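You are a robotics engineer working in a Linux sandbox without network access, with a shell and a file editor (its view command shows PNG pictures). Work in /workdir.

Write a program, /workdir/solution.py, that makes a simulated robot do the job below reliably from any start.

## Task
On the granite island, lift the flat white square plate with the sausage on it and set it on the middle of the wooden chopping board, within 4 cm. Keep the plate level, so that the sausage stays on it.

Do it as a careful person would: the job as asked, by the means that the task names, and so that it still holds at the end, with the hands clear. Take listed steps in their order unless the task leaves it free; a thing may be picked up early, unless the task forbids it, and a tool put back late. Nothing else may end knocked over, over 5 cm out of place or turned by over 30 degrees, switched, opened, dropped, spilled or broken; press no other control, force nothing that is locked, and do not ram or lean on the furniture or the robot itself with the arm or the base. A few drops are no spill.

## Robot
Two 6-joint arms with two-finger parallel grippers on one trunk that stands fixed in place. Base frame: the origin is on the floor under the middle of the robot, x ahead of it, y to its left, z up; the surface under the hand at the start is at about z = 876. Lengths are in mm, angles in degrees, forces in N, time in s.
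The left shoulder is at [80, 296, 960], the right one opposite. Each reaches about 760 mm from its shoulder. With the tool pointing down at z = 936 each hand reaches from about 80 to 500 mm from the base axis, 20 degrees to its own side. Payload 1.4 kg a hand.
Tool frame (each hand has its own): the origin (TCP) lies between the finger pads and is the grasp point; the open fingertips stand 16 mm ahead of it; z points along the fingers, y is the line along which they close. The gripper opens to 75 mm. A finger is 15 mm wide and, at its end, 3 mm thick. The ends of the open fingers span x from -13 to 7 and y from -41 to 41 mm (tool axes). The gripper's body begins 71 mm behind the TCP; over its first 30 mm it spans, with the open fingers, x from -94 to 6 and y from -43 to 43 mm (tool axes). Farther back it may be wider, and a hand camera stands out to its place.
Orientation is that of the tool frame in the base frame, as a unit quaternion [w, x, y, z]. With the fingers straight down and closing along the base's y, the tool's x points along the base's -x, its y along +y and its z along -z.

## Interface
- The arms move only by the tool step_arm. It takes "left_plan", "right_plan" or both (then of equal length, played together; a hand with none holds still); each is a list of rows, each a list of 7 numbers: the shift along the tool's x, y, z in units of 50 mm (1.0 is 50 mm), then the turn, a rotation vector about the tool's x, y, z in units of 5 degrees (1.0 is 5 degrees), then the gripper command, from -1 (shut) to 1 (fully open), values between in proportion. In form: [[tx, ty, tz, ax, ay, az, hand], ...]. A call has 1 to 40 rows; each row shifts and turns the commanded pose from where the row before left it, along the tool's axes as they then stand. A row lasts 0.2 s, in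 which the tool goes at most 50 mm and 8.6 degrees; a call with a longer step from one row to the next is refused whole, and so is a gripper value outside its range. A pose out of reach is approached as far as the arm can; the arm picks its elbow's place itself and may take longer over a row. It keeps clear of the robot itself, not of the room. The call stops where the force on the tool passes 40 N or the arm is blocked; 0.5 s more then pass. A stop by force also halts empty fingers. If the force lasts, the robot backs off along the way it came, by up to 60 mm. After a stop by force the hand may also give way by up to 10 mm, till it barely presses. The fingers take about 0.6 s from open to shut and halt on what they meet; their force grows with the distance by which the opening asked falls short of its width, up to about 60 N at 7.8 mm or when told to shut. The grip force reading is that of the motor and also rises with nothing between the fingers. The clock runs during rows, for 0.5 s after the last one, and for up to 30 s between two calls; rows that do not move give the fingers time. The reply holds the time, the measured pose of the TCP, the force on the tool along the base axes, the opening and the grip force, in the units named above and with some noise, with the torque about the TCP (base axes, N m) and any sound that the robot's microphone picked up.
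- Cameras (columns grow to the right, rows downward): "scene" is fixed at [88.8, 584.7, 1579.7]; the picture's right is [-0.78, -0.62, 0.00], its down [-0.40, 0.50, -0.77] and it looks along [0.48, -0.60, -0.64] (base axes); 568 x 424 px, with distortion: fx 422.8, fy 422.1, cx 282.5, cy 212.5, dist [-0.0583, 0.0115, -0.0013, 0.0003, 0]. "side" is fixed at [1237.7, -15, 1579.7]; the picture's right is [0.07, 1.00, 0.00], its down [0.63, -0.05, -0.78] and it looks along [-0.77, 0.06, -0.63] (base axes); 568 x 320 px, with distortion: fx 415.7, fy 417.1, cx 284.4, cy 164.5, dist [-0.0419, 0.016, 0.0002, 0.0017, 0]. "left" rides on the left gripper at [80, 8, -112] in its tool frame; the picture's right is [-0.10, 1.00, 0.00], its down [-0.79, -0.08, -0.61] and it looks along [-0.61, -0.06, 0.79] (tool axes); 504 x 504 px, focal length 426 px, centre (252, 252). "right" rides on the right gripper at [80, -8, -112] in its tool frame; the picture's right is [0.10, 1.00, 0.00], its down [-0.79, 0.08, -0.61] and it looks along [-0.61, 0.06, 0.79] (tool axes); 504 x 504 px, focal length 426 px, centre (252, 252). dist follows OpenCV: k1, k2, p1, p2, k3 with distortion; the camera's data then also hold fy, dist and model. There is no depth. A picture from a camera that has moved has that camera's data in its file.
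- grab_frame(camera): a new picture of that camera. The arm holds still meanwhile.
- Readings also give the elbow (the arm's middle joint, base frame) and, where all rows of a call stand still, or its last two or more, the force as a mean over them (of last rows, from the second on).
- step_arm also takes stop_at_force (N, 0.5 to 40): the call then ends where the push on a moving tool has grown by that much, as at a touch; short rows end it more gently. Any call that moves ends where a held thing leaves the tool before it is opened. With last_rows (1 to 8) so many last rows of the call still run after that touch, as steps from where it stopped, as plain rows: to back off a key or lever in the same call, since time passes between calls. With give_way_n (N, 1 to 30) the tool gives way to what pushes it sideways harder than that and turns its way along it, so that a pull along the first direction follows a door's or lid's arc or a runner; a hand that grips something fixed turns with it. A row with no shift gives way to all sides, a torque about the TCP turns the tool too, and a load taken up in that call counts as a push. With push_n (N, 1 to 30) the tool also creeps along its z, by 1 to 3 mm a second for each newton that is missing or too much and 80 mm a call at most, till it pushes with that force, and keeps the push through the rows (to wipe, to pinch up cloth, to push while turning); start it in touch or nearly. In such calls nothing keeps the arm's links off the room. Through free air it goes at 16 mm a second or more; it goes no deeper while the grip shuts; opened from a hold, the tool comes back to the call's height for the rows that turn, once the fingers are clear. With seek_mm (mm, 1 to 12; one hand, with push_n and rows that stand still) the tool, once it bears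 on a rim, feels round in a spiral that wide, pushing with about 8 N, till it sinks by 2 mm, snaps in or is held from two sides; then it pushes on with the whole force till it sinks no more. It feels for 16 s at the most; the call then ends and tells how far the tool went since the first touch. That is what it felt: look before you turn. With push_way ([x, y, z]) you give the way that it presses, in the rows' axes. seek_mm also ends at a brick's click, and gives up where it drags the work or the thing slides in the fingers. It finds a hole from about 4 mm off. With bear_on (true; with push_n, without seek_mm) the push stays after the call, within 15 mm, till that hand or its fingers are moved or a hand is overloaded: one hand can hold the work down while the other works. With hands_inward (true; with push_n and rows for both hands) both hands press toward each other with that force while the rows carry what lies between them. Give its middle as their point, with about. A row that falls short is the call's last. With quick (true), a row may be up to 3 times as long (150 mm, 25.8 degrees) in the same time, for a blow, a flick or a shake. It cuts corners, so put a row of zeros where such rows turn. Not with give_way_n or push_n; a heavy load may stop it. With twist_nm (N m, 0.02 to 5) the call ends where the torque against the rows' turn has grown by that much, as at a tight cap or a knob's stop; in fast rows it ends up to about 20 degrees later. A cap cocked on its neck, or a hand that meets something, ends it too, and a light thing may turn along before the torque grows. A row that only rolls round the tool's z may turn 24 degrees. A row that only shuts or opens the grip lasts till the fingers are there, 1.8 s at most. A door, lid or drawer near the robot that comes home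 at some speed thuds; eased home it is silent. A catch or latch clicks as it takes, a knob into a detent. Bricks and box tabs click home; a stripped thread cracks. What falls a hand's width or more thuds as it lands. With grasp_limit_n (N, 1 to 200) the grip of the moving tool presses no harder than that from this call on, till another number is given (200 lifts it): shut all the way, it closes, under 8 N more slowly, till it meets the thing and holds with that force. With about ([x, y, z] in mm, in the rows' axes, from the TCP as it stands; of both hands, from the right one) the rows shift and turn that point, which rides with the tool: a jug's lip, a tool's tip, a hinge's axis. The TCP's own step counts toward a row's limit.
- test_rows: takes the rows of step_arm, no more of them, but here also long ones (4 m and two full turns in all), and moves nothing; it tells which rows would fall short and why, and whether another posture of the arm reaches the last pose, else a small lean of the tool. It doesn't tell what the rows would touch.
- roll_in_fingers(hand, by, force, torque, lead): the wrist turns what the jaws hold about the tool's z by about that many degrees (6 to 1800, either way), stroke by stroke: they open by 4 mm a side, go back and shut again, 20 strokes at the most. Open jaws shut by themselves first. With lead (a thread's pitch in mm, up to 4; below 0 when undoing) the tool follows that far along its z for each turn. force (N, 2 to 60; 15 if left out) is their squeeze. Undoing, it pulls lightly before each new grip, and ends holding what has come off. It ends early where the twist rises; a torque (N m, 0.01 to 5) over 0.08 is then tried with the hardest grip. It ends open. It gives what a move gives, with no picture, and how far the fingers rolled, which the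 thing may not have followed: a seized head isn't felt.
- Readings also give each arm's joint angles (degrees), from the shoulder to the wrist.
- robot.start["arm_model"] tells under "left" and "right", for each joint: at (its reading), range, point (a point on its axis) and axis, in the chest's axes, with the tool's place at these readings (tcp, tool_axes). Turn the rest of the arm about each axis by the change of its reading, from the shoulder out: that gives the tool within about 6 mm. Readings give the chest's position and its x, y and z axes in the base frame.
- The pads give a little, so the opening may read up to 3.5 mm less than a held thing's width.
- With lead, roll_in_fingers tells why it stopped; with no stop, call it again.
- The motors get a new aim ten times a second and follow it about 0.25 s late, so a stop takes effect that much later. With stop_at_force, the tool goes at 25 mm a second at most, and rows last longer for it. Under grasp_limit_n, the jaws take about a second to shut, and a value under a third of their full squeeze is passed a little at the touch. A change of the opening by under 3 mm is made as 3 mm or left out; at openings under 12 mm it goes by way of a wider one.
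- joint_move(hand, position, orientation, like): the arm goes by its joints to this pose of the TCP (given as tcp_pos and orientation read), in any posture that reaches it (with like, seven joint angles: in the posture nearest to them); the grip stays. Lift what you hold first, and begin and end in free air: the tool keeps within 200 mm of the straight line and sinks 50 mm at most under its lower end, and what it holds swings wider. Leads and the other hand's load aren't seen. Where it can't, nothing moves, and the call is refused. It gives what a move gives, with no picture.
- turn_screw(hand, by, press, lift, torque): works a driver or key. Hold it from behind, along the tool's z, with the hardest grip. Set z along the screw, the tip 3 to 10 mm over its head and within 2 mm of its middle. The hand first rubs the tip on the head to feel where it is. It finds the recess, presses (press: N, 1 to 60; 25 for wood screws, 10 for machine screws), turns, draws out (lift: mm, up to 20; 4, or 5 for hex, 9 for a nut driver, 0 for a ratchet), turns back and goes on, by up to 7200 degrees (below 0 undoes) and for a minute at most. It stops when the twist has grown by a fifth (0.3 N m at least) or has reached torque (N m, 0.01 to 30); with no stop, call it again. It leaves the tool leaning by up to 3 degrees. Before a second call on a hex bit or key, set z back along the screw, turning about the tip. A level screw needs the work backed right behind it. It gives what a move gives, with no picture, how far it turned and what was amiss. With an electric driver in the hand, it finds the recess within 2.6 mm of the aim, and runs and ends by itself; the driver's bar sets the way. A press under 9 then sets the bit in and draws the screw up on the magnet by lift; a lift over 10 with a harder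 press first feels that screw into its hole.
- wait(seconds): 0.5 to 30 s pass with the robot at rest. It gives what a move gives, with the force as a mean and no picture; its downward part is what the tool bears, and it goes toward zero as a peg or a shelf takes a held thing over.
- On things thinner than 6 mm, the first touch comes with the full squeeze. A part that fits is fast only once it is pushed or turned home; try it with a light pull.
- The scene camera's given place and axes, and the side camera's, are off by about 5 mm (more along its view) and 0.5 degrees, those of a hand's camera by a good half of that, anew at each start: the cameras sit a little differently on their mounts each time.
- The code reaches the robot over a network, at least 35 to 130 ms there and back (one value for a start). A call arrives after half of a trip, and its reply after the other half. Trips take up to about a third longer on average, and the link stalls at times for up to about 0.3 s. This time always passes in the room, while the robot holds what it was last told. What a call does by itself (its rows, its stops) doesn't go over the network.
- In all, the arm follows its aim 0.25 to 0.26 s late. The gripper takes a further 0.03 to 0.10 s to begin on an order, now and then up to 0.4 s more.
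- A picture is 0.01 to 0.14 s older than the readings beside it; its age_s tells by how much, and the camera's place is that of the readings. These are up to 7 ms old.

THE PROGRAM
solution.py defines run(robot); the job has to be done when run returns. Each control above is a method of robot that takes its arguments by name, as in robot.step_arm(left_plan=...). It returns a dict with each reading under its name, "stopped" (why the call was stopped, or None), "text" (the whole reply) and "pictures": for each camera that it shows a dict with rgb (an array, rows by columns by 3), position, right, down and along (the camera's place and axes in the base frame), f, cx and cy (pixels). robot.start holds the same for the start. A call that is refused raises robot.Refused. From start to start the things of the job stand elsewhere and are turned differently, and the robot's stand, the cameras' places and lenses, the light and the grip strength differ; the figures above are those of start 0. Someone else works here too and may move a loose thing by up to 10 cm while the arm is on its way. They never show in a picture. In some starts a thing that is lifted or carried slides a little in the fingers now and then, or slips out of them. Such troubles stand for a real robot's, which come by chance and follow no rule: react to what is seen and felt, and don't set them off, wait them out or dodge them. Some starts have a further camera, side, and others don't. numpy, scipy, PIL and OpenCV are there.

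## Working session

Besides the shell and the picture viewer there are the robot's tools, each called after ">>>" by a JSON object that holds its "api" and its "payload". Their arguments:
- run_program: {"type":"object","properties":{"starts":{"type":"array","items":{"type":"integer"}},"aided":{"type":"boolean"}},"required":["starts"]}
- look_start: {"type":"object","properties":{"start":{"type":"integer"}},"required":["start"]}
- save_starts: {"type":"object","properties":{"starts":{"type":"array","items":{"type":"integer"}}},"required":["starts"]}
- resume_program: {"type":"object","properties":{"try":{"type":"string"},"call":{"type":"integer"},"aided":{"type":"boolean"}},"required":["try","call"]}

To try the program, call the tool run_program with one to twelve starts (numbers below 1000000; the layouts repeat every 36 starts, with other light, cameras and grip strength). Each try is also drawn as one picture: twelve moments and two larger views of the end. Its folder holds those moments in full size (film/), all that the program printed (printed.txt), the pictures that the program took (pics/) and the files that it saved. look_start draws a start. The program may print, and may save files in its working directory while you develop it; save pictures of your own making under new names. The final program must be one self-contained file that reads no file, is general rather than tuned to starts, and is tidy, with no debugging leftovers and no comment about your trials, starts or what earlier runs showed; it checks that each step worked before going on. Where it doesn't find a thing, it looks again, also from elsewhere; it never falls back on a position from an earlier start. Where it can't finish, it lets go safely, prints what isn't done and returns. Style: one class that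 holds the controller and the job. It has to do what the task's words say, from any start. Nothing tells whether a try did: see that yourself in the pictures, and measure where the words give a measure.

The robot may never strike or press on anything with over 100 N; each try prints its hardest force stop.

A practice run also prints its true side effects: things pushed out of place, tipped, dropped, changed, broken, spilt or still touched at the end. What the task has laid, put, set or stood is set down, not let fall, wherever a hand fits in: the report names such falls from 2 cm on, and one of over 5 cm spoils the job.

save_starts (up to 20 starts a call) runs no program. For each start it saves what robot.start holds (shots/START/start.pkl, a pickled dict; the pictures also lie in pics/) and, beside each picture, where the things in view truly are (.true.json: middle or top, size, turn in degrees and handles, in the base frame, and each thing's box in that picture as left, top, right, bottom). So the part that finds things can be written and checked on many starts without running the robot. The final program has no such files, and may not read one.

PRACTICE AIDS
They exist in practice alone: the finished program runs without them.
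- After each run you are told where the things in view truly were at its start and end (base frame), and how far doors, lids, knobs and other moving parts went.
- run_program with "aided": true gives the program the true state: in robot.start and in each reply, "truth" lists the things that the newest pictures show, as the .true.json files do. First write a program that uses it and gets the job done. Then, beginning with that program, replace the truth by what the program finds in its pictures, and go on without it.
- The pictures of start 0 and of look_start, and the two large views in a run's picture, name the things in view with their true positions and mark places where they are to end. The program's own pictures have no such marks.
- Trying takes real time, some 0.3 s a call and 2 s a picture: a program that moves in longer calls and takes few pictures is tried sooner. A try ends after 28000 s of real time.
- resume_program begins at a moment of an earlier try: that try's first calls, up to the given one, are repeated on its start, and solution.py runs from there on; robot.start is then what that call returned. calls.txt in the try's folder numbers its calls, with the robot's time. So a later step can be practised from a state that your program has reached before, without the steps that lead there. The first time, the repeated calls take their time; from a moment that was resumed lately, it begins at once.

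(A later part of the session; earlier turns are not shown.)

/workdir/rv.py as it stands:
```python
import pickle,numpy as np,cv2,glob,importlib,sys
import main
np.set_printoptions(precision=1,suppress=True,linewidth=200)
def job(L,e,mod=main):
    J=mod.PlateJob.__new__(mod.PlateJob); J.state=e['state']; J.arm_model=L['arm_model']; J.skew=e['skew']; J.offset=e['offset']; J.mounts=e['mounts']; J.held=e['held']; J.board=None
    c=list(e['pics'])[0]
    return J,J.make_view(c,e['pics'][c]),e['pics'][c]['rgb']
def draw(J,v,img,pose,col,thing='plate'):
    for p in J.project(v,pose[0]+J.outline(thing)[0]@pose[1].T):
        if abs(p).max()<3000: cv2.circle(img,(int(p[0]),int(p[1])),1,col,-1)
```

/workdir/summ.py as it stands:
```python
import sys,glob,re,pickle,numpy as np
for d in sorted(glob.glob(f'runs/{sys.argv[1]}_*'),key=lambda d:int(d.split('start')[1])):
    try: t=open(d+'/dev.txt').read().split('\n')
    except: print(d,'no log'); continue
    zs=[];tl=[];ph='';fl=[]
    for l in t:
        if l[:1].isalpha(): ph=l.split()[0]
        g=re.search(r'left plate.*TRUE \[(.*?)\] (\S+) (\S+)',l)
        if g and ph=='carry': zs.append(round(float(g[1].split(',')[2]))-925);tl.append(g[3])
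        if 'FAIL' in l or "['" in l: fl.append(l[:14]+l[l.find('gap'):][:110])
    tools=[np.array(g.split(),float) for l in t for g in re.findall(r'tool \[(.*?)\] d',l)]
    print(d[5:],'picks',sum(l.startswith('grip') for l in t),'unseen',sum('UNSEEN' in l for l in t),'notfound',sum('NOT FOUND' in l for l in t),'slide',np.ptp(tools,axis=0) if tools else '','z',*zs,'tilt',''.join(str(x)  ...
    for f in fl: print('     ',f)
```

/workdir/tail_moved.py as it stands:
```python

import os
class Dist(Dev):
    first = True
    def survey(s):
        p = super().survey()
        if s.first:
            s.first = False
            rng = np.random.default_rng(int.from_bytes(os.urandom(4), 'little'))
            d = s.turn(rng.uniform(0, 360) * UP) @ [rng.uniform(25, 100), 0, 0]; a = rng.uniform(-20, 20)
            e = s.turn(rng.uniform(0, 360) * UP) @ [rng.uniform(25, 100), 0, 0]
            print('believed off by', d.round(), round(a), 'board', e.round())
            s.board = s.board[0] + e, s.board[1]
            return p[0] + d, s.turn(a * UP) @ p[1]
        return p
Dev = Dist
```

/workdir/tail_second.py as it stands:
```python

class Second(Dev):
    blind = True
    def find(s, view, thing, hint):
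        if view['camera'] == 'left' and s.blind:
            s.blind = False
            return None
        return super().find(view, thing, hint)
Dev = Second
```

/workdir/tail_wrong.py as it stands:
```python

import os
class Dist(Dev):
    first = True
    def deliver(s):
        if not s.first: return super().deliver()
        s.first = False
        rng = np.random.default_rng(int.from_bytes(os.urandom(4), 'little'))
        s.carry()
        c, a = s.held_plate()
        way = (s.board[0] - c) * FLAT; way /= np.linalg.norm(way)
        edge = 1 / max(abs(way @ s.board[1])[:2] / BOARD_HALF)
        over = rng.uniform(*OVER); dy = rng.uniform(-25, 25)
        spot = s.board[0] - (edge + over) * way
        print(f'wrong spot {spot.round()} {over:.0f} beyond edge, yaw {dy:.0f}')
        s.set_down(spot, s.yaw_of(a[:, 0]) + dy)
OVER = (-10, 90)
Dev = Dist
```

>>> {"api": "run_program", "payload": {"starts": [1], "aided": true}}

```text
start 1: the program ran to its end; ended at 47 s after 499 calls; force stops 0; side effects: none; picture: runs/044_start1/film.png
truly, at the start (base frame, mm): square plate middle [528.0, 13.0, 925.0], turned 90.0 degrees; board top [590.0, 365.0, 936.0], turned 126.0 degrees; onion middle [453.0, -174.0, 947.0], turned 109.0 degrees; onion middle [517.0, -230.0, 952.0], turned 89.0 degrees; square bowl middle [525.0, -381.0, 945.0], turned 84.0 degrees; spice dish middle [217.0, 560.0, 930.0], turned 90.0 degrees; bay leaf middle [242.0, 587.0, 935.0], turned 48.0 degrees; wooden board middle [590.0, 365.0, 925.0], turned 126.0 degrees; bay leaf middle [206.0, 595.0, 936.0], turned 108.0 degrees; tomato middle [607.0, -148.0, 948.0]; smoked sausage middle [526.0, 12.0, 934.0]; tomato middle [675.0, -260.0, 947.0]; utensil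 crock middle [340.0, 670.0, 994.0], turned 90.0 degrees; ladle middle [540.0, -605.0, 958.0], turned -178.0 degrees; vegetable cupboard drawer middle [595.0, 33.0, 758.0], slid to 0.0 (shut 0.0, open 370.0)
truly, at the end (base frame, mm): square plate middle [528.0, 13.0, 925.0], turned 90.0 degrees; board top [590.0, 365.0, 936.0], turned 126.0 degrees; onion middle [453.0, -174.0, 947.0], turned 109.0 degrees; onion middle [517.0, -230.0, 952.0], turned 89.0 degrees; square bowl middle [525.0, -381.0, 945.0], turned 84.0 degrees; smoked sausage middle [526.0, 12.0, 934.0]; tomato middle [607.0, -148.0, 948.0]; wooden board middle [590.0, 365.0, 925.0], turned 126.0 degrees; tomato middle [675.0, -260.0, 947.0]; spice dish middle [217.0, 560.0, 930.0], turned 90.0 degrees; ladle middle [540.0, -605.0, 958.0], turned -178.0 degrees; bay leaf middle [242.0, 587.0, 935.0], turned 48.0 degrees; vegetable cupboard drawer middle [595.0, 33.0, 758.0], slid to 0.0 (shut 0.0, open 370.0); bay leaf middle [206.0, 595.0, 936.0], turned 108.0 degrees
truly, parts that move: vegetable cupboard drawer slides from 0 (shut) to 370 (open) mm: 0 at the start, 0 to 0 on the way, 0 at the end
```

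```bash
cd /workdir && paste - - - < runs/044_start1/dev.txt
```

```text
[628.  13.] 0: 0 0 [0, 0]	[628.  13.] 30: -60 0 [-49, -38]	[628.  13.] -16: -16 0 [-16, -16]
[599.  84.] 0: 0 0 [0, 0]	[599.  84.] 19: 19 0 [19, 19]	[599.  84.] -17: -17 0 [-17, -17]
[528. 113.] 0: 0 0 [0, 0]	[528. 113.] 24: 24 0 [24, 24]	[528. 113.] -32: -32 0 [-32, -32]
[457.  84.] 0: 0 0 [0, 0]	[457.  84.] 40: -50 0 [-36, -36]	[457.  84.] -33: -33 0 [-33, -33]
[428.  13.] 0: 0 0 [0, 0]	[428.  13.] 31: -59 0 [-52, -46]	[428.  13.] -44: -44 0 [-44, -44]
[457. -58.] 0: 0 0 [0, 0]	[457. -58.] 38: -52 0 [-52, -52]	[457. -58.] -29: -29 0 [-29, -29]
[528. -87.] 0: 0 -8 [-8, -8]	[528. -87.] 25: -65 0 [-57, -49]	[528. -87.] -21: -21 0 [-21, -21]
[599. -58.] 0: 0 0 [0, 0]	[599. -58.] 24: -66 0 [-55, -45]	[599. -58.] -31: -31 0 [-31, -31]
[628. -87.] 0: 0 -8 [-8, -8]	[628. -87.] 19: NONE	[628. -87.] -33: -33 0 [-33, -33]
[599. -16.] 0: 0 0 [0, 0]	[599. -16.] 21: 21 -15 [6, 6]	[599. -16.] -37: -37 0 [-37, -37]
[528.  13.] 0: 0 0 [0, 0]	[528.  13.] 38: -52 0 [-46, -46]	[528.  13.] -37: -37 0 [-37, -37]
[457. -16.] 0: 0 0 [0, 0]	[457. -16.] 30: -60 0 [-54, -47]	[457. -16.] -16: -16 0 [-16, -16]
[428. -87.] 0: 0 0 [0, 0]	[428. -87.] 44: -46 0 [-46, -46]	[428. -87.] -23: -23 0 [-23, -23]
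[ 457. -158.] 0: NONE	[ 457. -158.] 31: -59 0 [-59, -59]	[ 457. -158.] -37: -37 0 [-37, -37]
[ 528. -187.] 0: NONE	[ 528. -187.] 20: -70 0 [-63, -63]	[ 528. -187.] -16: NONE
[ 599. -158.] 0: NONE	[ 599. -158.] 30: -60 0 [-60, -60]	[ 599. -158.] -42: -42 0 [-42, -42]
[ 728. -137.] 0: NONE	[ 728. -137.] 34: -56 0 [-41, -41]	[ 728. -137.] -22: -22 -8 [-30, -30]
[699. -66.] 0: 0 -8 [-8, -8]	[699. -66.] 33: -57 0 [-48, -48]	[699. -66.] -17: -17 0 [-17, -17]
[628. -37.] 0: 0 0 [0, 0]	[628. -37.] 16: 16 -15 [1, 1]	[628. -37.] -29: -29 0 [-29, -29]
[557. -66.] 0: 0 0 [0, 0]	[557. -66.] 29: -61 0 [-53, -53]	[557. -66.] -43: -43 0 [-43, -43]
[ 528. -137.] 0: 0 -22 [-22, -22]	[ 528. -137.] 34: -56 0 [-56, -56]	[ 528. -137.] -19: -19 0 [-19, -19]
[ 557. -208.] 0: NONE	[ 557. -208.] 33: -57 0 [-57, -57]	[ 557. -208.] -37: -37 -15 [-52, -52]
[ 628. -237.] 0: NONE	[ 628. -237.] 40: -50 0 [-50, -50]	[ 628. -237.] -30: -30 -22 [-52, -52]
[ 699. -208.] 0: NONE	[ 699. -208.] 30: -60 0 [None, -39]	[ 699. -208.] -22: -22 -22 [None, -43]
```

```bash
cd /workdir && sed -e 's/d = s.turn(rng.uniform(0, 360) \* UP) @ \[rng.uniform(25, 100), 0, 0\]; a = rng.uniform(-20, 20)/d = s.turn(rng.uniform(-30, 60) * UP) @ [rng.uniform(40, 55), 0, 0]; a = rng.choice([-19, -19, 19])/' tail_moved.py > tail_moved2.py && diff tail_moved.py tail_moved2.py; cat main.py tail.py tail_second.py tail_moved2.py > solution.py
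```

```text
10c10
<             d = s.turn(rng.uniform(0, 360) * UP) @ [rng.uniform(25, 100), 0, 0]; a = rng.uniform(-20, 20)
---
>             d = s.turn(rng.uniform(-30, 60) * UP) @ [rng.uniform(40, 55), 0, 0]; a = rng.choice([-19, -19, 19])
```

>>> {"api": "run_program", "payload": {"starts": [60,12048,54,1048], "aided": true}}

```text
start 60: the program ran to its end; ended at 54 s after 61 calls; force stops 0; side effects: none; picture: runs/045_start60/film.png
truly, at the start (base frame, mm): square plate middle [528.0, -37.0, 925.0], turned 90.0 degrees; board top [630.0, 314.0, 936.0], turned 22.0 degrees; onion middle [453.0, -224.0, 947.0], turned 109.0 degrees; onion middle [517.0, -280.0, 952.0], turned 89.0 degrees; spice dish middle [217.0, 510.0, 930.0], turned 90.0 degrees; bay leaf middle [242.0, 537.0, 935.0], turned 48.0 degrees; square bowl middle [525.0, -431.0, 945.0], turned 84.0 degrees; smoked sausage middle [526.0, -38.0, 934.0]; bay leaf middle [206.0, 545.0, 936.0], turned 108.0 degrees; tomato middle [607.0, -198.0, 948.0]; wooden board middle [630.0, 314.0, 925.0], turned 22.0 degrees; utensil crock middle [340.0, 620.0, 994.0], turned 90.0 degrees; tomato middle [675.0, -310.0, 947.0]; vegetable cupboard drawer middle [595.0, -17.0, 758.0], slid to 0.0 (shut 0.0, open 370.0)
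truly, at the end (base frame, mm): square plate middle [632.0, 308.0, 947.0], turned 94.0 degrees; board top [630.0, 314.0, 936.0], turned 22.0 degrees; onion middle [453.0, -224.0, 947.0], turned 109.0 degrees; square bowl middle [525.0, -431.0, 945.0], turned 84.0 degrees; onion middle [517.0, -280.0, 952.0], turned 89.0 degrees; smoked sausage middle [629.0, 307.0, 956.0]; wooden board middle [630.0, 314.0, 925.0], turned 22.0 degrees; spice dish middle [217.0, 510.0, 930.0], turned 90.0 degrees; ladle middle [540.0, -655.0, 958.0], turned -178.0 degrees; bay leaf middle [242.0, 537.0, 935.0], turned 48.0 degrees; bay leaf middle [206.0, 545.0, 936.0], turned 108.0 degrees; olive oil bottle middle [270.0, -800.0, 1058.0], turned 100.0 degrees; utensil crock middle [340.0, 620.0, 994.0], turned 90.0 degrees; tomato middle [607.0, -198.0, 948.0]; vegetable cupboard drawer middle [595.0, -17.0, 758.0], slid to 0.0 (shut 0.0, open 370.0); tomato middle [675.0, -310.0, 947.0]
truly, parts that move: vegetable cupboard drawer slides from 0 (shut) to 370 (open) mm: 0 at the start, 0 to 0 on the way, 0 at the end
believed off by [43. 24.  0.] -19 board [ 82. -46.   0.]
Done: the plate stands 5 mm from the board's middle.

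start 12048: the program ran to its end; ended at 57 s after 67 calls; force stops 0; side effects: none; picture: runs/045_start12048/film.png
truly, at the start (base frame, mm): square plate middle [528.0, -37.0, 925.0], turned 90.0 degrees; board top [630.0, 314.0, 936.0], turned 22.0 degrees; onion middle [453.0, -224.0, 947.0], turned 109.0 degrees; onion middle [517.0, -280.0, 952.0], turned 89.0 degrees; spice dish middle [217.0, 510.0, 930.0], turned 90.0 degrees; bay leaf middle [242.0, 537.0, 935.0], turned 48.0 degrees; square bowl middle [525.0, -431.0, 945.0], turned 84.0 degrees; smoked sausage middle [526.0, -38.0, 934.0]; bay leaf middle [206.0, 545.0, 936.0], turned 108.0 degrees; tomato middle [607.0, -198.0, 948.0]; wooden board middle [630.0, 314.0, 925.0], turned 22.0 degrees; utensil crock middle [340.0, 620.0, 994.0], turned 90.0 degrees; tomato middle [675.0, -310.0, 947.0]; vegetable cupboard drawer middle [595.0, -17.0, 758.0], slid to 0.0 (shut 0.0, open 370.0)
truly, at the end (base frame, mm): square plate middle [632.0, 309.0, 947.0], turned 95.0 degrees; board top [630.0, 314.0, 936.0], turned 22.0 degrees; onion middle [453.0, -224.0, 947.0], turned 109.0 degrees; square bowl middle [525.0, -431.0, 945.0], turned 84.0 degrees; onion middle [517.0, -280.0, 952.0], turned 89.0 degrees; smoked sausage middle [630.0, 308.0, 956.0]; wooden board middle [630.0, 314.0, 925.0], turned 22.0 degrees; spice dish middle [217.0, 510.0, 930.0], turned 90.0 degrees; ladle middle [540.0, -655.0, 958.0], turned -178.0 degrees; bay leaf middle [242.0, 537.0, 935.0], turned 48.0 degrees; bay leaf middle [206.0, 545.0, 936.0], turned 108.0 degrees; olive oil bottle middle [270.0, -800.0, 1058.0], turned 100.0 degrees; utensil crock middle [340.0, 620.0, 994.0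], turned 90.0 degrees; tomato middle [607.0, -198.0, 948.0]; vegetable cupboard drawer middle [595.0, -17.0, 758.0], slid to 0.0 (shut 0.0, open 370.0); tomato middle [675.0, -310.0, 947.0]
truly, parts that move: vegetable cupboard drawer slides from 0 (shut) to 370 (open) mm: 0 at the start, 0 to 0 on the way, 0 at the end
believed off by [34. 41.  0.] 19 board [-26.  17.   0.]
Done: the plate stands 4 mm from the board's middle.

start 54: the program ran to its end; ended at 45 s after 49 calls; force stops 0; side effects: none; picture: runs/045_start54/film.png
truly, at the start (base frame, mm): square plate middle [528.0, -87.0, 925.0], turned 90.0 degrees; board top [668.0, 209.0, 936.0], turned 169.0 degrees; bay leaf middle [242.0, 487.0, 935.0], turned 48.0 degrees; bay leaf middle [206.0, 495.0, 936.0], turned 108.0 degrees; spice dish middle [217.0, 460.0, 930.0], turned 90.0 degrees; utensil crock middle [340.0, 570.0, 994.0], turned 90.0 degrees; onion middle [453.0, -274.0, 947.0], turned 109.0 degrees; onion middle [517.0, -330.0, 952.0], turned 89.0 degrees; square bowl middle [525.0, -481.0, 945.0], turned 84.0 degrees; smoked sausage middle [526.0, -88.0, 934.0]; tomato middle [607.0, -248.0, 948.0]; tomato middle [675.0, -360.0, 947.0]; vegetable cupboard drawer middle [595.0, -67.0, 758.0], slid to 0.0 (shut 0.0, open 370.0); wooden spoon middle [440.0, 810.0, 922.0], turned 94.0 degrees; ladle middle [540.0, -705.0, 958.0], turned -178.0 degrees
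truly, at the end (base frame, mm): square plate middle [672.0, 214.0, 947.0], turned 92.0 degrees; board top [668.0, 209.0, 936.0], turned 169.0 degrees; onion middle [453.0, -274.0, 947.0], turned 109.0 degrees; onion middle [517.0, -330.0, 952.0], turned 89.0 degrees; square bowl middle [525.0, -481.0, 945.0], turned 84.0 degrees; spice dish middle [217.0, 460.0, 930.0], turned 90.0 degrees; bay leaf middle [242.0, 487.0, 935.0], turned 48.0 degrees; bay leaf middle [206.0, 495.0, 936.0], turned 108.0 degrees; smoked sausage middle [670.0, 213.0, 956.0]; wooden board middle [668.0, 209.0, 925.0], turned 169.0 degrees; utensil crock middle [340.0, 570.0, 994.0], turned 90.0 degrees; ladle middle [540.0, -705.0, 958.0], turned -178.0 degrees; tomato middle [607.0, -248.0, 948.0]; tomato middle [675.0, -360.0, 947.0]
truly, parts that move: vegetable cupboard drawer slides from 0 (shut) to 370 (open) mm: 0 at the start, 0 to 0 on the way, 0 at the end
believed off by [37. 34.  0.] -19 board [24. 18.  0.]
Done: the plate stands 6 mm from the board's middle.

start 1048: the program ran to its end; ended at 60 s after 65 calls; force stops 0; side effects: none; picture: runs/045_start1048/film.png
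truly, at the start (base frame, mm): square plate middle [628.0, -137.0, 925.0], turned 90.0 degrees; board top [836.0, 243.0, 936.0], turned 82.0 degrees; onion middle [553.0, -324.0, 947.0], turned 109.0 degrees; spice dish middle [317.0, 410.0, 930.0], turned 90.0 degrees; bay leaf middle [342.0, 437.0, 935.0], turned 48.0 degrees; bay leaf middle [306.0, 445.0, 936.0], turned 108.0 degrees; onion middle [617.0, -380.0, 952.0], turned 89.0 degrees; smoked sausage middle [626.0, -138.0, 934.0]; tomato middle [707.0, -298.0, 948.0]; utensil crock middle [440.0, 520.0, 994.0], turned 90.0 degrees; square bowl middle [625.0, -531.0, 945.0], turned 84.0 degrees; vegetable cupboard drawer middle [695.0, -117.0, 758.0], slid to 0.0 (shut 0.0, open 370.0); tomato middle [775.0, -410.0, 947.0]
truly, at the end (base frame, mm): square plate middle [853.0, 229.0, 947.0], turned 100.0 degrees; board top [836.0, 243.0, 936.0], turned 82.0 degrees; spice dish middle [317.0, 410.0, 930.0], turned 90.0 degrees; bay leaf middle [342.0, 437.0, 935.0], turned 48.0 degrees; bay leaf middle [306.0, 445.0, 936.0], turned 108.0 degrees; onion middle [553.0, -324.0, 947.0], turned 109.0 degrees; utensil crock middle [440.0, 520.0, 994.0], turned 90.0 degrees; onion middle [617.0, -380.0, 952.0], turned 89.0 degrees; square bowl middle [625.0, -531.0, 945.0], turned 84.0 degrees
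truly, parts that move: vegetable cupboard drawer slides from 0 (shut) to 370 (open) mm: 0 at the start, 0 to 0 on the way, 0 at the end
believed off by [28. 33.  0.] -19 board [-25.  65.   0.]
Done: the plate stands 21 mm from the board's middle.
```

```bash
cd /workdir && python summ.py 045; for d in runs/045_*; do echo $d; sed -n '1,/^carry/p' $d/dev.txt | grep 'left plate' | cut -c1-130; done
```

```text
045_start54 picks 1 unseen 0 notfound 0 slide [1. 1. 0.] z 27 41 40 tilt 111
045_start60 picks 1 unseen 0 notfound 0 slide [1. 1. 0.] z 22 36 32 33 36 tilt 20111
045_start1048 picks 2 unseen 0 notfound 1 slide [2. 1. 0.] z 28 4 38 32 tilt 2421
      carry l t34.6 gap 3.0 53.6 FAIL stopped in row 5 (left hand): the arm was blocked; the commanded pose is now the measured on
045_start12048 picks 2 unseen 0 notfound 1 slide [3. 1. 1.] z 23 37 33 32 33 tilt 20111
runs/045_start1048
   #3 left plate NOT FOUND TRUE [628.0, -137.0, 925.0] 90.0 0
   #6 left plate [ 628. -158.  962.] [-8.6 -0.7  1.5] s0.57 a0.88  tool [-128.   18.  189.] TRUE [628.0, -137.0, 925.0] 90.0 0
   #7 left plate [ 625. -119.  938.] [-0.1  0.4  1.3] s0.64 a0.94  tool [-85.   0. 195.] TRUE [628.0, -137.0, 925.0] 90.0 0
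   #8 left plate [ 625. -122.  937.] [-0.6  0.2  0.3] s0.49 a1.00  tool [ 13.  37. 136.] TRUE [628.0, -137.0, 925.0] 90.0 0
   #8 left plate [ 624. -122.  937.] [-0.6  0.2  0.3] s0.49 a1.00  tool [ 13.  37. 136.] TRUE [628.0, -137.0, 925.0] 90.0 0
   #9 left plate [ 630. -116.  936.] [ 0.  -0.1  0.4] s0.43 a0.95  tool [ 18.  54. 122.] TRUE [628.0, -137.0, 925.0] 90.0 0
   #9 left plate [ 630. -116.  936.] [ 0.  -0.1  0.4] s0.43 a0.95  tool [ 18.  54. 122.] TRUE [628.0, -137.0, 925.0] 90.0 0
   #10 left plate [ 628. -117.  937.] [-0.  -0.3  0.7] s0.37 a1.00  tool [14. 37. 86.] TRUE [628.0, -137.0, 925.0] 90.0 0
   #10 left plate [ 628. -118.  937.] [ 0.1 -0.4  0.8] s0.36 a0.98  tool [13. 37. 86.] TRUE [628.0, -137.0, 925.0] 90.0 0
   #11 left plate [ 630. -119.  938.] [ 0.7  0.6 -0.4] s0.24 a0.75  tool [10. 49. 83.] TRUE [633.0, -137.0, 926.0] 90.0 1
runs/045_start12048
   #3 left plate NOT FOUND TRUE [528.0, -37.0, 925.0] 90.0 0
   #6 left plate [518. -66. 971.] [-5.5 -4.2  0.9] s0.64 a0.96  tool [-99.  20. 172.] TRUE [528.0, -37.0, 925.0] 90.0 0
   #7 left plate [523. -46. 938.] [-0.3  0.4  0.9] s0.71 a1.00  tool [-83.   2. 190.] TRUE [528.0, -37.0, 925.0] 90.0 0
   #8 left plate [520. -48. 930.] [-0.8  0.4  1.2] s0.40 a0.97  tool [ -2.  21. 141.] TRUE [528.0, -37.0, 925.0] 90.0 0
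   #8 left plate [520. -48. 931.] [-0.8  0.4  1.2] s0.40 a0.97  tool [ -2.  21. 141.] TRUE [528.0, -37.0, 925.0] 90.0 0
   #9 left plate [525. -46. 936.] [-0.1  0.1  0.7] s0.49 a1.00  tool [ -1.  39. 138.] TRUE [528.0, -37.0, 925.0] 90.0 0
   #9 left plate [525. -46. 936.] [-0.1  0.1  0.7] s0.49 a1.00  tool [ -1.  39. 138.] TRUE [528.0, -37.0, 925.0] 90.0 0
   #10 left plate [527. -44. 938.] [ 0.1 -0.2  1.1] s0.46 a1.00  tool [  2.  56. 120.] TRUE [528.0, -37.0, 925.0] 90.0 0
   #10 left plate [527. -45. 938.] [ 0.1 -0.2  1.1] s0.46 a1.00  tool [  2.  56. 120.] TRUE [528.0, -37.0, 925.0] 90.0 0
   #11 left plate [527. -45. 938.] [ 0.3 -0.4  1.6] s0.30 a0.98  tool [ 2. 38. 86.] TRUE [528.0, -37.0, 925.0] 90.0 0
   #11 left plate [526. -44. 938.] [ 0.3 -0.4  1.4] s0.30 a1.00  tool [ 3. 38. 86.] TRUE [528.0, -37.0, 925.0] 90.0 0
   #12 left plate [527. -48. 938.] [0.5 0.3 0.2] s0.29 a0.88  tool [-1. 48. 79.] TRUE [532.0, -38.0, 926.0] 91.0 1
runs/045_start54
   #3 left plate [523. -77. 909.] [ 2.5  3.1 -2.8] s0.63 a0.83  tool [-140.  -50.  248.] TRUE [528.0, -87.0, 925.0] 90.0 0
   #4 left plate [558. -41. 936.] [ 0.9  0.8 -2.1] s0.78 a1.00  tool [-95. -17. 258.] TRUE [528.0, -87.0, 925.0] 90.0 0
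   #5 left plate [560. -43. 937.] [-0.1 -0.1 -2.9] s0.49 a1.00  tool [ -3.  42. 142.] TRUE [528.0, -87.0, 925.0] 90.0 0
   #5 left plate [560. -43. 937.] [-0.1 -0.1 -2.9] s0.49 a1.00  tool [ -3.  42. 142.] TRUE [528.0, -87.0, 925.0] 90.0 0
   #6 left plate [559. -42. 936.] [ 0.1 -0.2 -2.6] s0.46 a1.00  tool [  2.  53. 122.] TRUE [528.0, -87.0, 925.0] 90.0 0
   #6 left plate [559. -43. 936.] [ 0.1 -0.2 -2.6] s0.46 a1.00  tool [  2.  53. 123.] TRUE [528.0, -87.0, 925.0] 90.0 0
   #7 left plate [557. -44. 934.] [ 0.1 -0.1 -2. ] s0.31 a1.00  tool [ 0. 38. 86.] TRUE [528.0, -87.0, 925.0] 90.0 0
   #7 left plate [557. -45. 934.] [ 0.2 -0.1 -1.9] s0.29 a0.98  tool [-0. 38. 86.] TRUE [528.0, -87.0, 925.0] 90.0 0
   #8 left plate [559. -45. 938.] [ 0.4  0.5 -3. ] s0.29 a0.90  tool [-2. 47. 82.] TRUE [532.0, -88.0, 926.0] 90.0 1
runs/045_start60
   #3 left plate [541. -57. 979.] [-3.8 -5.8  1.1] s0.57 a0.84  tool [-131.   21.  219.] TRUE [528.0, -37.0, 925.0] 90.0 0
   #4 left plate [538. -39. 926.] [-2.2  2.1  1.2] s0.74 a1.00  tool [-111.  -27.  248.] TRUE [528.0, -37.0, 925.0] 90.0 0
   #5 left plate [553. -31. 936.] [-0.2  0.1  1. ] s0.78 a1.00  tool [-104.  -23.  252.] TRUE [528.0, -37.0, 925.0] 90.0 0
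   #6 left plate [549. -31. 936.] [-0.4 -0.3  1.2] s0.49 a1.00  tool [ -2.  40. 135.] TRUE [528.0, -37.0, 925.0] 90.0 0
   #6 left plate [549. -31. 936.] [-0.4 -0.3  1.2] s0.49 a1.00  tool [ -2.  40. 135.] TRUE [528.0, -37.0, 925.0] 90.0 0
   #7 left plate [556. -26. 935.] [-0.   0.1  1.5] s0.46 a1.00  tool [  5.  52. 124.] TRUE [528.0, -37.0, 925.0] 90.0 0
   #7 left plate [556. -26. 935.] [-0.   0.2  1.5] s0.46 a1.00  tool [  5.  52. 124.] TRUE [528.0, -37.0, 925.0] 90.0 0
   #8 left plate [554. -27. 938.] [ 0.2 -0.4  1.5] s0.29 a0.98  tool [ 2. 35. 88.] TRUE [530.0, -37.0, 925.0] 91.0 0
   #8 left plate [554. -26. 938.] [ 0.2 -0.4  1.6] s0.30 a0.98  tool [ 3. 35. 88.] TRUE [530.0, -37.0, 925.0] 91.0 0
   #9 left plate [558. -27. 938.] [0.4 0.4 2.3] s0.30 a0.89  tool [ 4. 49. 83.] TRUE [539.0, -36.0, 925.0] 91.0 0
```

```bash
cd /workdir && sed -n '/^pick/,$p' runs/045_start1048/dev.txt | grep -v 'board\|scene' | cut -c1-175; python - <<'E'
from rv import *
L=pickle.load(open('runs/045_start1048/log.pkl','rb'))
for m in L['moves']:
    s=m['state']
    if m['held'] is not None: print(s['time'],np.array(s['left_tcp_pos']),'cmd',m['command'][0],np.array(s['left_joint angles']),m['trim'])
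E
grep -l blocked runs/0[2-4]*/dev.txt
```

```text
pick l t29.1 [ 532. -146.  940.] lag [-3. -4. 16.] trim0 oz-8 [-1. -1. -0.] Fz 1.9 elb 54.3 gap 2.7 53.2  
   #11 left plate [ 630. -119.  938.] [ 0.7  0.6 -0.4] s0.24 a0.75  tool [10. 49. 83.] TRUE [633.0, -137.0, 926.0] 90.0 1
carry l t31.6 [ 534. -148.  974.] lag [ -8.   0. -62.] trim0 oz-8 [ 6.  7. -2.] Fz -7.0 elb 48.4 gap 2.7 52.9  
   #13 side plate [ 636. -120.  965.] [-0.4  2.1  0.1] s0.92 a1.00   TRUE [635.0, -139.0, 953.0] 90.0 2
   #14 left plate [ 632. -120.  972.] [-0.2  1.2  0.5] s0.23 a0.74  tool [11. 48. 84.] d[-0.2  1.4  0.7] TRUE [635.0, -139.0, 953.0] 90.0 2
carry l t34.6 [ 560. -100.  951.] lag [0. 0. 0.] trim-4 oz-12 [0. 0. 0.] Fz -1.4 elb 63.6 gap 3.0 53.6 FAIL stopped in row 5 (left hand): the arm was blocked; the commanded po
   #16 side plate [661. -75. 941.] [ 0.6  4.  -1. ] s0.92 a1.00   TRUE [661.0, -94.0, 929.0] 89.0 4
   #17 left plate [660. -72. 940.] [ 1.1  3.8 -0.4] s0.23 a0.74  tool [11. 48. 84.] d[-0.1  0.9  0.7] TRUE [661.0, -94.0, 929.0] 89.0 4
carry l t37.6 [ 568. -111.  981.] lag [ -3.  -3. -58.] trim-4 oz-10 [ 4.  8. -3.] Fz -4.9 elb 59.8 gap 2.7 53.3  
   #19 side plate [671. -84. 975.] [-2.  -0.2 -0.3] s0.93 a1.00   TRUE [671.0, -103.0, 963.0] 90.0 2
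   #20 left plate [667. -85. 978.] [-2.4 -0.  -0.1] s0.23 a0.74  tool [11. 47. 84.] d[-0.3  1.5  0.9] TRUE [671.0, -103.0, 963.0] 90.0 2
carry l t39.7 [576. -95. 976.] lag [ -6.  -7. -53.] trim-10 oz-12 [ 3.  7. -3.] Fz -4.4 elb 59.5 gap 2.7 52.7  
   #22 side plate [677. -69. 969.] [0.1 1.1 0.7] s0.92 a1.00   TRUE [677.0, -88.0, 957.0] 91.0 1
   #23 left plate [678. -64. 969.] [0.  1.1 1.4] s0.23 a0.74  tool [12. 47. 84.] d[-0.5  1.7  0.9] TRUE [677.0, -88.0, 957.0] 91.0 1
set_down l t49.9 [752. 214. 966.] lag [12. -4.  3.] trim-7 oz-11 [ 2. -2. -1.] Fz -0.2 elb 61.4 gap 2.7 53.6  
set_down l t51.0 [752. 213. 965.] lag [12. -5.  7.] trim-9 oz-11 [ 2. -2. -1.] Fz 0.8 elb 61.4 gap 2.7 52.6  
   #25 side plate [850. 249. 961.] [-0.3  0.   8.9] s0.89 a1.00   TRUE [851.0, 229.0, 948.0] 99.0 1
   #26 left plate [849. 251. 964.] [ 1.6 -2.   7.9] s0.19 a0.62  tool [10. 47. 84.] d[-0.4  1.6  0.2] TRUE [851.0, 229.0, 948.0] 99.0 1
let_go l t53.8 [761. 209. 976.] lag [ 7. -5.  4.] trim-9 oz-10 [-0. -1. -0.] Fz -0.3 elb 51.4 gap 31.5 0.2  
withdraw l t55.6 [725. 190. 977.] lag [15. -0.  2.] trim-9 oz-10 [-1. -2. -0.] Fz 1.0 elb 69.4 gap 31.5 0.2  
withdraw l t57.1 [ 702.  175. 1040.] lag [  9.  -5. -21.] trim-9 oz-10 [-0.  1. -1.] Fz -3.1 elb 63.3 gap 31.5 0.1  
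go_to l t59.9 [ 339.  199. 1023.] lag [ 9. -1. -7.] trim-9 oz-10 [-1.  0. -1.] Fz 2.3 elb 133.8 gap 31.5 0.0  
   #28 side plate [850. 251. 957.] [ 0.4  0.7 10. ] s1.00 a1.00   TRUE [853.0, 229.0, 947.0] 100.0 0
31.6 [ 533.9 -148.1  974.4] cmd [ 541.6 -148.3 1036.9] [ 54.9  57.7   0.   48.4  15.  127.8 -55.6] [0. 0. 0. 0. 0. 0.]
34.6 [ 559.8 -100.3  951.4] cmd [ 559.8 -100.3  951.4] [ 49.5  51.8   0.   63.6   6.2 121.8 -58.9] [-1.   1.3 -4.3  0.   0.1 -0.1]
37.6 [ 567.9 -111.4  981.4] cmd [ 571.1 -108.5 1039.6] [ 50.   52.5   0.   59.8   3.2 123.8 -60.3] [-1.   1.3 -4.3  0.   0.1 -0.1]
39.7 [576.3 -95.3 976. ] cmd [ 582.5  -88.  1029.4] [ 48.5  52.7   0.   59.5   5.5 124.  -60.8] [-5.7  6.4 -9.9  1.3  0.7  0.8]
49.9 [751.7 213.7 965.5] cmd [739.4 218.2 962.8] [ 12.8  54.6   0.   61.4  -5.   99.1 -75.3] [-5.1  6.5 -7.2  1.2  0.1  1. ]
51.0 [751.7 213.2 965.3] cmd [739.4 218.2 958.5] [ 12.8  54.7   0.   61.4  -5.   99.2 -75.3] [-12.5   9.2  -8.9   0.2   1.3   1.7]
runs/020_start40/dev.txt
runs/022_start56/dev.txt
runs/022_start60/dev.txt
runs/023_start40/dev.txt
runs/023_start60/dev.txt
runs/024_start40/dev.txt
runs/035_start103/dev.txt
runs/045_start1048/dev.txt
```

```bash
cd /workdir && cp main.py main_v7.py && cat main.py tail.py tail_wrong.py > solution.py
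```

```text
(no output)
```

>>> {"api": "run_program", "payload": {"starts": [101,103,104,60,42], "aided": true}}

```text
start 101: the program ran to its end; ended at 75 s after 86 calls; force stops 0; side effects: none; picture: runs/046_start101/film.png
truly, at the start (base frame, mm): square plate middle [528.0, 13.0, 925.0], turned 90.0 degrees; board top [550.0, 360.0, 936.0], turned -130.0 degrees; spice dish middle [217.0, 560.0, 930.0], turned 90.0 degrees; bay leaf middle [242.0, 587.0, 935.0], turned 48.0 degrees; bay leaf middle [206.0, 595.0, 936.0], turned 108.0 degrees; onion middle [453.0, -174.0, 947.0], turned 109.0 degrees; onion middle [517.0, -230.0, 952.0], turned 89.0 degrees; utensil crock middle [340.0, 670.0, 994.0], turned 90.0 degrees; square bowl middle [525.0, -381.0, 945.0], turned 84.0 degrees; tomato middle [607.0, -148.0, 948.0]; wooden board middle [550.0, 360.0, 925.0], turned -130.0 degrees; smoked sausage middle [526.0, 12.0, 934.0]; tomato middle [675.0, -260.0, 947.0]; ladle middle [540.0, -605.0, 958.0], turned -178.0 degrees; vegetable cupboard drawer middle [595.0, 33.0, 758.0], slid to 0.0 (shut 0.0, open 370.0)
truly, at the end (base frame, mm): square plate middle [551.0, 367.0, 947.0], turned 100.0 degrees; board top [550.0, 360.0, 936.0], turned -130.0 degrees; smoked sausage middle [557.0, 358.0, 956.0]; square bowl middle [525.0, -381.0, 945.0], turned 84.0 degrees; wooden board middle [550.0, 360.0, 925.0], turned -130.0 degrees; ladle middle [540.0, -605.0, 958.0], turned -178.0 degrees; onion middle [453.0, -174.0, 947.0], turned 109.0 degrees; onion middle [517.0, -230.0, 952.0], turned 89.0 degrees; olive oil bottle middle [270.0, -750.0, 1058.0], turned 100.0 degrees; spice dish middle [217.0, 560.0, 930.0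], turned 90.0 degrees; bay leaf middle [242.0, 587.0, 935.0], turned 48.0 degrees; vegetable cupboard drawer middle [595.0, 33.0, 758.0], slid to 0.0 (shut 0.0, open 370.0); bay leaf middle [206.0, 595.0, 936.0], turned 108.0 degrees; tomato middle [607.0, -148.0, 948.0]
truly, parts that move: vegetable cupboard drawer slides from 0 (shut) to 370 (open) mm: 0 at the start, 0 to 0 on the way, 0 at the end
wrong spot [572. 134. 936.] 23 beyond edge, yaw -1
Done: the plate stands 8 mm from the board's middle.

start 103: the program ran to its end; ended at 81 s after 82 calls; force stops 0; side effects: none; picture: runs/046_start103/film.png
truly, at the start (base frame, mm): square plate middle [628.0, -137.0, 925.0], turned 90.0 degrees; board top [684.0, 207.0, 936.0], turned -107.0 degrees; onion middle [553.0, -324.0, 947.0], turned 109.0 degrees; spice dish middle [317.0, 410.0, 930.0], turned 90.0 degrees; bay leaf middle [342.0, 437.0, 935.0], turned 48.0 degrees; bay leaf middle [306.0, 445.0, 936.0], turned 108.0 degrees; onion middle [617.0, -380.0, 952.0], turned 89.0 degrees; smoked sausage middle [626.0, -138.0, 934.0]; tomato middle [707.0, -298.0, 948.0]; utensil crock middle [440.0, 520.0, 994.0], turned 90.0 degrees; square bowl middle [625.0, -531.0, 945.0], turned 84.0 degrees; vegetable cupboard drawer middle [695.0, -117.0, 758.0], slid to 0.0 (shut 0.0, open 370.0); wooden board middle [684.0, 207.0, 925.0], turned -107.0 degrees; tomato middle [775.0, -410.0, 947.0]
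truly, at the end (base frame, mm): square plate middle [686.0, 209.0, 947.0], turned 89.0 degrees; board top [684.0, 207.0, 936.0], turned -107.0 degrees; spice dish middle [317.0, 410.0, 930.0], turned 90.0 degrees; bay leaf middle [342.0, 437.0, 935.0], turned 48.0 degrees; bay leaf middle [306.0, 445.0, 936.0], turned 108.0 degrees; onion middle [553.0, -324.0, 947.0], turned 109.0 degrees; utensil crock middle [440.0, 520.0, 994.0], turned 90.0 degrees; smoked sausage middle [684.0, 207.0, 956.0]; wooden board middle [684.0, 207.0, 925.0], turned -107.0 degrees; onion middle [617.0, -380.0, 952.0], turned 89.0 degrees; square bowl middle [625.0, -531.0, 945.0], turned 84.0 degrees
truly, parts that move: vegetable cupboard drawer slides from 0 (shut) to 370 (open) mm: 0 at the start, 0 to 0 on the way, 0 at the end
wrong spot [643. -48. 936.] 69 beyond edge, yaw -3
Done: the plate stands 4 mm from the board's middle.

start 104: the program ran to its end; ended at 80 s after 91 calls; force stops 0; side effects: none; picture: runs/046_start104/film.png
truly, at the start (base frame, mm): square plate middle [528.0, -37.0, 925.0], turned 90.0 degrees; board top [765.0, 385.0, 936.0], turned 92.0 degrees; onion middle [453.0, -224.0, 947.0], turned 109.0 degrees; onion middle [517.0, -280.0, 952.0], turned 89.0 degrees; spice dish middle [217.0, 510.0, 930.0], turned 90.0 degrees; square bowl middle [525.0, -431.0, 945.0], turned 84.0 degrees; bay leaf middle [242.0, 537.0, 935.0], turned 48.0 degrees; smoked sausage middle [526.0, -38.0, 934.0]; tomato middle [607.0, -198.0, 948.0]; bay leaf middle [206.0, 545.0, 936.0], turned 108.0 degrees; tomato middle [675.0, -310.0, 947.0]; utensil crock middle [340.0, 620.0, 994.0], turned 90.0 degrees; vegetable cupboard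 drawer middle [595.0, -17.0, 758.0], slid to 0.0 (shut 0.0, open 370.0); ladle middle [540.0, -655.0, 958.0], turned -178.0 degrees
truly, at the end (base frame, mm): square plate middle [762.0, 392.0, 947.0], turned 98.0 degrees; board top [765.0, 385.0, 936.0], turned 92.0 degrees; onion middle [453.0, -224.0, 947.0], turned 109.0 degrees; square bowl middle [525.0, -431.0, 945.0], turned 84.0 degrees; onion middle [517.0, -280.0, 952.0], turned 89.0 degrees; ladle middle [540.0, -655.0, 958.0], turned -178.0 degrees; spice dish middle [217.0, 510.0, 930.0], turned 90.0 degrees; bay leaf middle [242.0, 537.0, 935.0], turned 48.0 degrees; bay leaf middle [206.0, 545.0, 936.0], turned 108.0 degrees; olive oil bottle middle [270.0, -800.0, 1058.0], turned 100.0 degrees; tomato middle [607.0, -198.0, 948.0]; utensil crock middle [340.0, 620.0, 994.0], turned 90.0 degrees; vegetable cupboard drawer middle [595.0, -17.0, 758.0], slid to 0.0 (shut 0.0, open 370.0); tomato middle [675.0, -310.0, 947.0]; lid middle [270.0, -800.0, 1195.0], turned 100.0 degrees
truly, parts that move: vegetable cupboard drawer slides from 0 (shut) to 370 (open) mm: 0 at the start, 0 to 0 on the way, 0 at the end
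wrong spot [653. 187. 936.] 8 beyond edge, yaw 8
Done: the plate stands 10 mm from the board's middle.

start 60: the program ran to its end; ended at 83 s after 84 calls; force stops 0; side effects: none; picture: runs/046_start60/film.png
truly, at the start (base frame, mm): square plate middle [528.0, -37.0, 925.0], turned 90.0 degrees; board top [630.0, 314.0, 936.0], turned 22.0 degrees; onion middle [453.0, -224.0, 947.0], turned 109.0 degrees; onion middle [517.0, -280.0, 952.0], turned 89.0 degrees; spice dish middle [217.0, 510.0, 930.0], turned 90.0 degrees; bay leaf middle [242.0, 537.0, 935.0], turned 48.0 degrees; square bowl middle [525.0, -431.0, 945.0], turned 84.0 degrees; smoked sausage middle [526.0, -38.0, 934.0]; bay leaf middle [206.0, 545.0, 936.0], turned 108.0 degrees; tomato middle [607.0, -198.0, 948.0]; wooden board middle [630.0, 314.0, 925.0], turned 22.0 degrees; utensil crock middle [340.0, 620.0, 994.0], turned 90.0 degrees; tomato middle [675.0, -310.0, 947.0]; vegetable cupboard drawer middle [595.0, -17.0, 758.0], slid to 0.0 (shut 0.0, open 370.0)
truly, at the end (base frame, mm): square plate middle [642.0, 298.0, 947.0], turned 94.0 degrees; board top [630.0, 314.0, 936.0], turned 22.0 degrees; onion middle [453.0, -224.0, 947.0], turned 109.0 degrees; square bowl middle [525.0, -431.0, 945.0], turned 84.0 degrees; onion middle [517.0, -280.0, 952.0], turned 89.0 degrees; wooden board middle [630.0, 314.0, 925.0], turned 22.0 degrees; smoked sausage middle [644.0, 295.0, 956.0]; spice dish middle [217.0, 510.0, 930.0], turned 90.0 degrees; ladle middle [540.0, -655.0, 958.0], turned -178.0 degrees; bay leaf middle [242.0, 537.0, 935.0], turned 48.0 degrees; bay leaf middle [206.0, 545.0, 936.0], turned 108.0 degrees; olive oil bottle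 middle [270.0, -800.0, 1058.0], turned 100.0 degrees; utensil crock middle [340.0, 620.0, 994.0], turned 90.0 degrees; tomato middle [607.0, -198.0, 948.0]; vegetable cupboard drawer middle [595.0, -17.0, 758.0], slid to 0.0 (shut 0.0, open 370.0); tomato middle [675.0, -310.0, 947.0]
truly, parts that move: vegetable cupboard drawer slides from 0 (shut) to 370 (open) mm: 0 at the start, 0 to 0 on the way, 0 at the end
wrong spot [558.  91. 936.] 62 beyond edge, yaw -20
Done: the plate stands 20 mm from the board's middle.

start 42: the program ran to its end; ended at 71 s after 72 calls; force stops 0; side effects: none; picture: runs/046_start42/film.png
truly, at the start (base frame, mm): square plate middle [528.0, -87.0, 925.0], turned 90.0 degrees; board top [682.0, 274.0, 936.0], turned -20.0 degrees; bay leaf middle [242.0, 487.0, 935.0], turned 48.0 degrees; spice dish middle [217.0, 460.0, 930.0], turned 90.0 degrees; bay leaf middle [206.0, 495.0, 936.0], turned 108.0 degrees; onion middle [453.0, -274.0, 947.0], turned 109.0 degrees; utensil crock middle [340.0, 570.0, 994.0], turned 90.0 degrees; onion middle [517.0, -330.0, 952.0], turned 89.0 degrees; square bowl middle [525.0, -481.0, 945.0], turned 84.0 degrees; smoked sausage middle [526.0, -88.0, 934.0]; tomato middle [607.0, -248.0, 948.0]; tomato middle [675.0, -360.0, 947.0]; vegetable cupboard drawer middle [595.0, -67.0, 758.0], slid to 0.0 (shut 0.0, open 370.0); wooden spoon middle [440.0, 810.0, 922.0], turned 94.0 degrees; ladle middle [540.0, -705.0, 958.0], turned -178.0 degrees
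truly, at the end (base frame, mm): square plate middle [691.0, 276.0, 947.0], turned 95.0 degrees; board top [682.0, 274.0, 936.0], turned -20.0 degrees; onion middle [453.0, -274.0, 947.0], turned 109.0 degrees; onion middle [517.0, -330.0, 952.0], turned 89.0 degrees; square bowl middle [525.0, -481.0, 945.0], turned 84.0 degrees; spice dish middle [217.0, 460.0, 930.0], turned 90.0 degrees; bay leaf middle [242.0, 487.0, 935.0], turned 48.0 degrees; bay leaf middle [206.0, 495.0, 936.0], turned 108.0 degrees; utensil crock middle [340.0, 570.0, 994.0], turned 90.0 degrees; wooden board middle [682.0, 274.0, 925.0], turned -20.0 degrees; ladle middle [540.0, -705.0, 958.0], turned -178.0 degrees; tomato middle [607.0, -248.0, 948.0]; smoked sausage middle [722.0, 271.0, 957.0]; tomato middle [675.0, -360.0, 947.0]
truly, parts that move: vegetable cupboard drawer slides from 0 (shut) to 370 (open) mm: 0 at the start, 0 to 0 on the way, 0 at the end
wrong spot [633. 154. 936.] 16 beyond edge, yaw 15
Done: the plate stands 11 mm from the board's middle.
```

```bash
cd /workdir && python summ.py 046; for d in runs/046_*; do echo $d $(grep 'side plate\|scene plate' $d/dev.txt | grep -o '[0-9]*$' | sort -n | tail -1) $(grep '^grip' $d/dev.txt | tr '\n' ' '); done
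```

```text
046_start42 picks 2 unseen 2 notfound 0 slide [9. 1. 8.] z 24 38 35 tilt 114
046_start60 picks 2 unseen 0 notfound 0 slide [11.  1.  1.] z 24 38 32 33 35 17 tilt 111016
      carry l t66.0 gap 3.1 51.7 FAIL stopped in row 9 (left hand): the arm was blocked; the commanded pose is now the measured on
046_start101 picks 2 unseen 0 notfound 0 slide [6. 1. 2.] z 25 36 41 40 41 35 41 tilt 1110111
046_start103 picks 2 unseen 0 notfound 0 slide [10.  2.  1.] z 33 35 38 38 32 40 tilt 111021
046_start104 picks 2 unseen 0 notfound 0 slide [11.  0.  7.] z 26 38 42 39 39 42 36 43 tilt 10101131
runs/046_start101 14 grip (1, 0) grip (4, 0)
runs/046_start103 9 grip (0, -8) grip (-1, 0)
runs/046_start104 17 grip (0, 0) grip (16, 0)
runs/046_start42 12 grip (1, 0) grip (9, 0)
runs/046_start60 9 grip (0, 0) grip (-18, 0)
```

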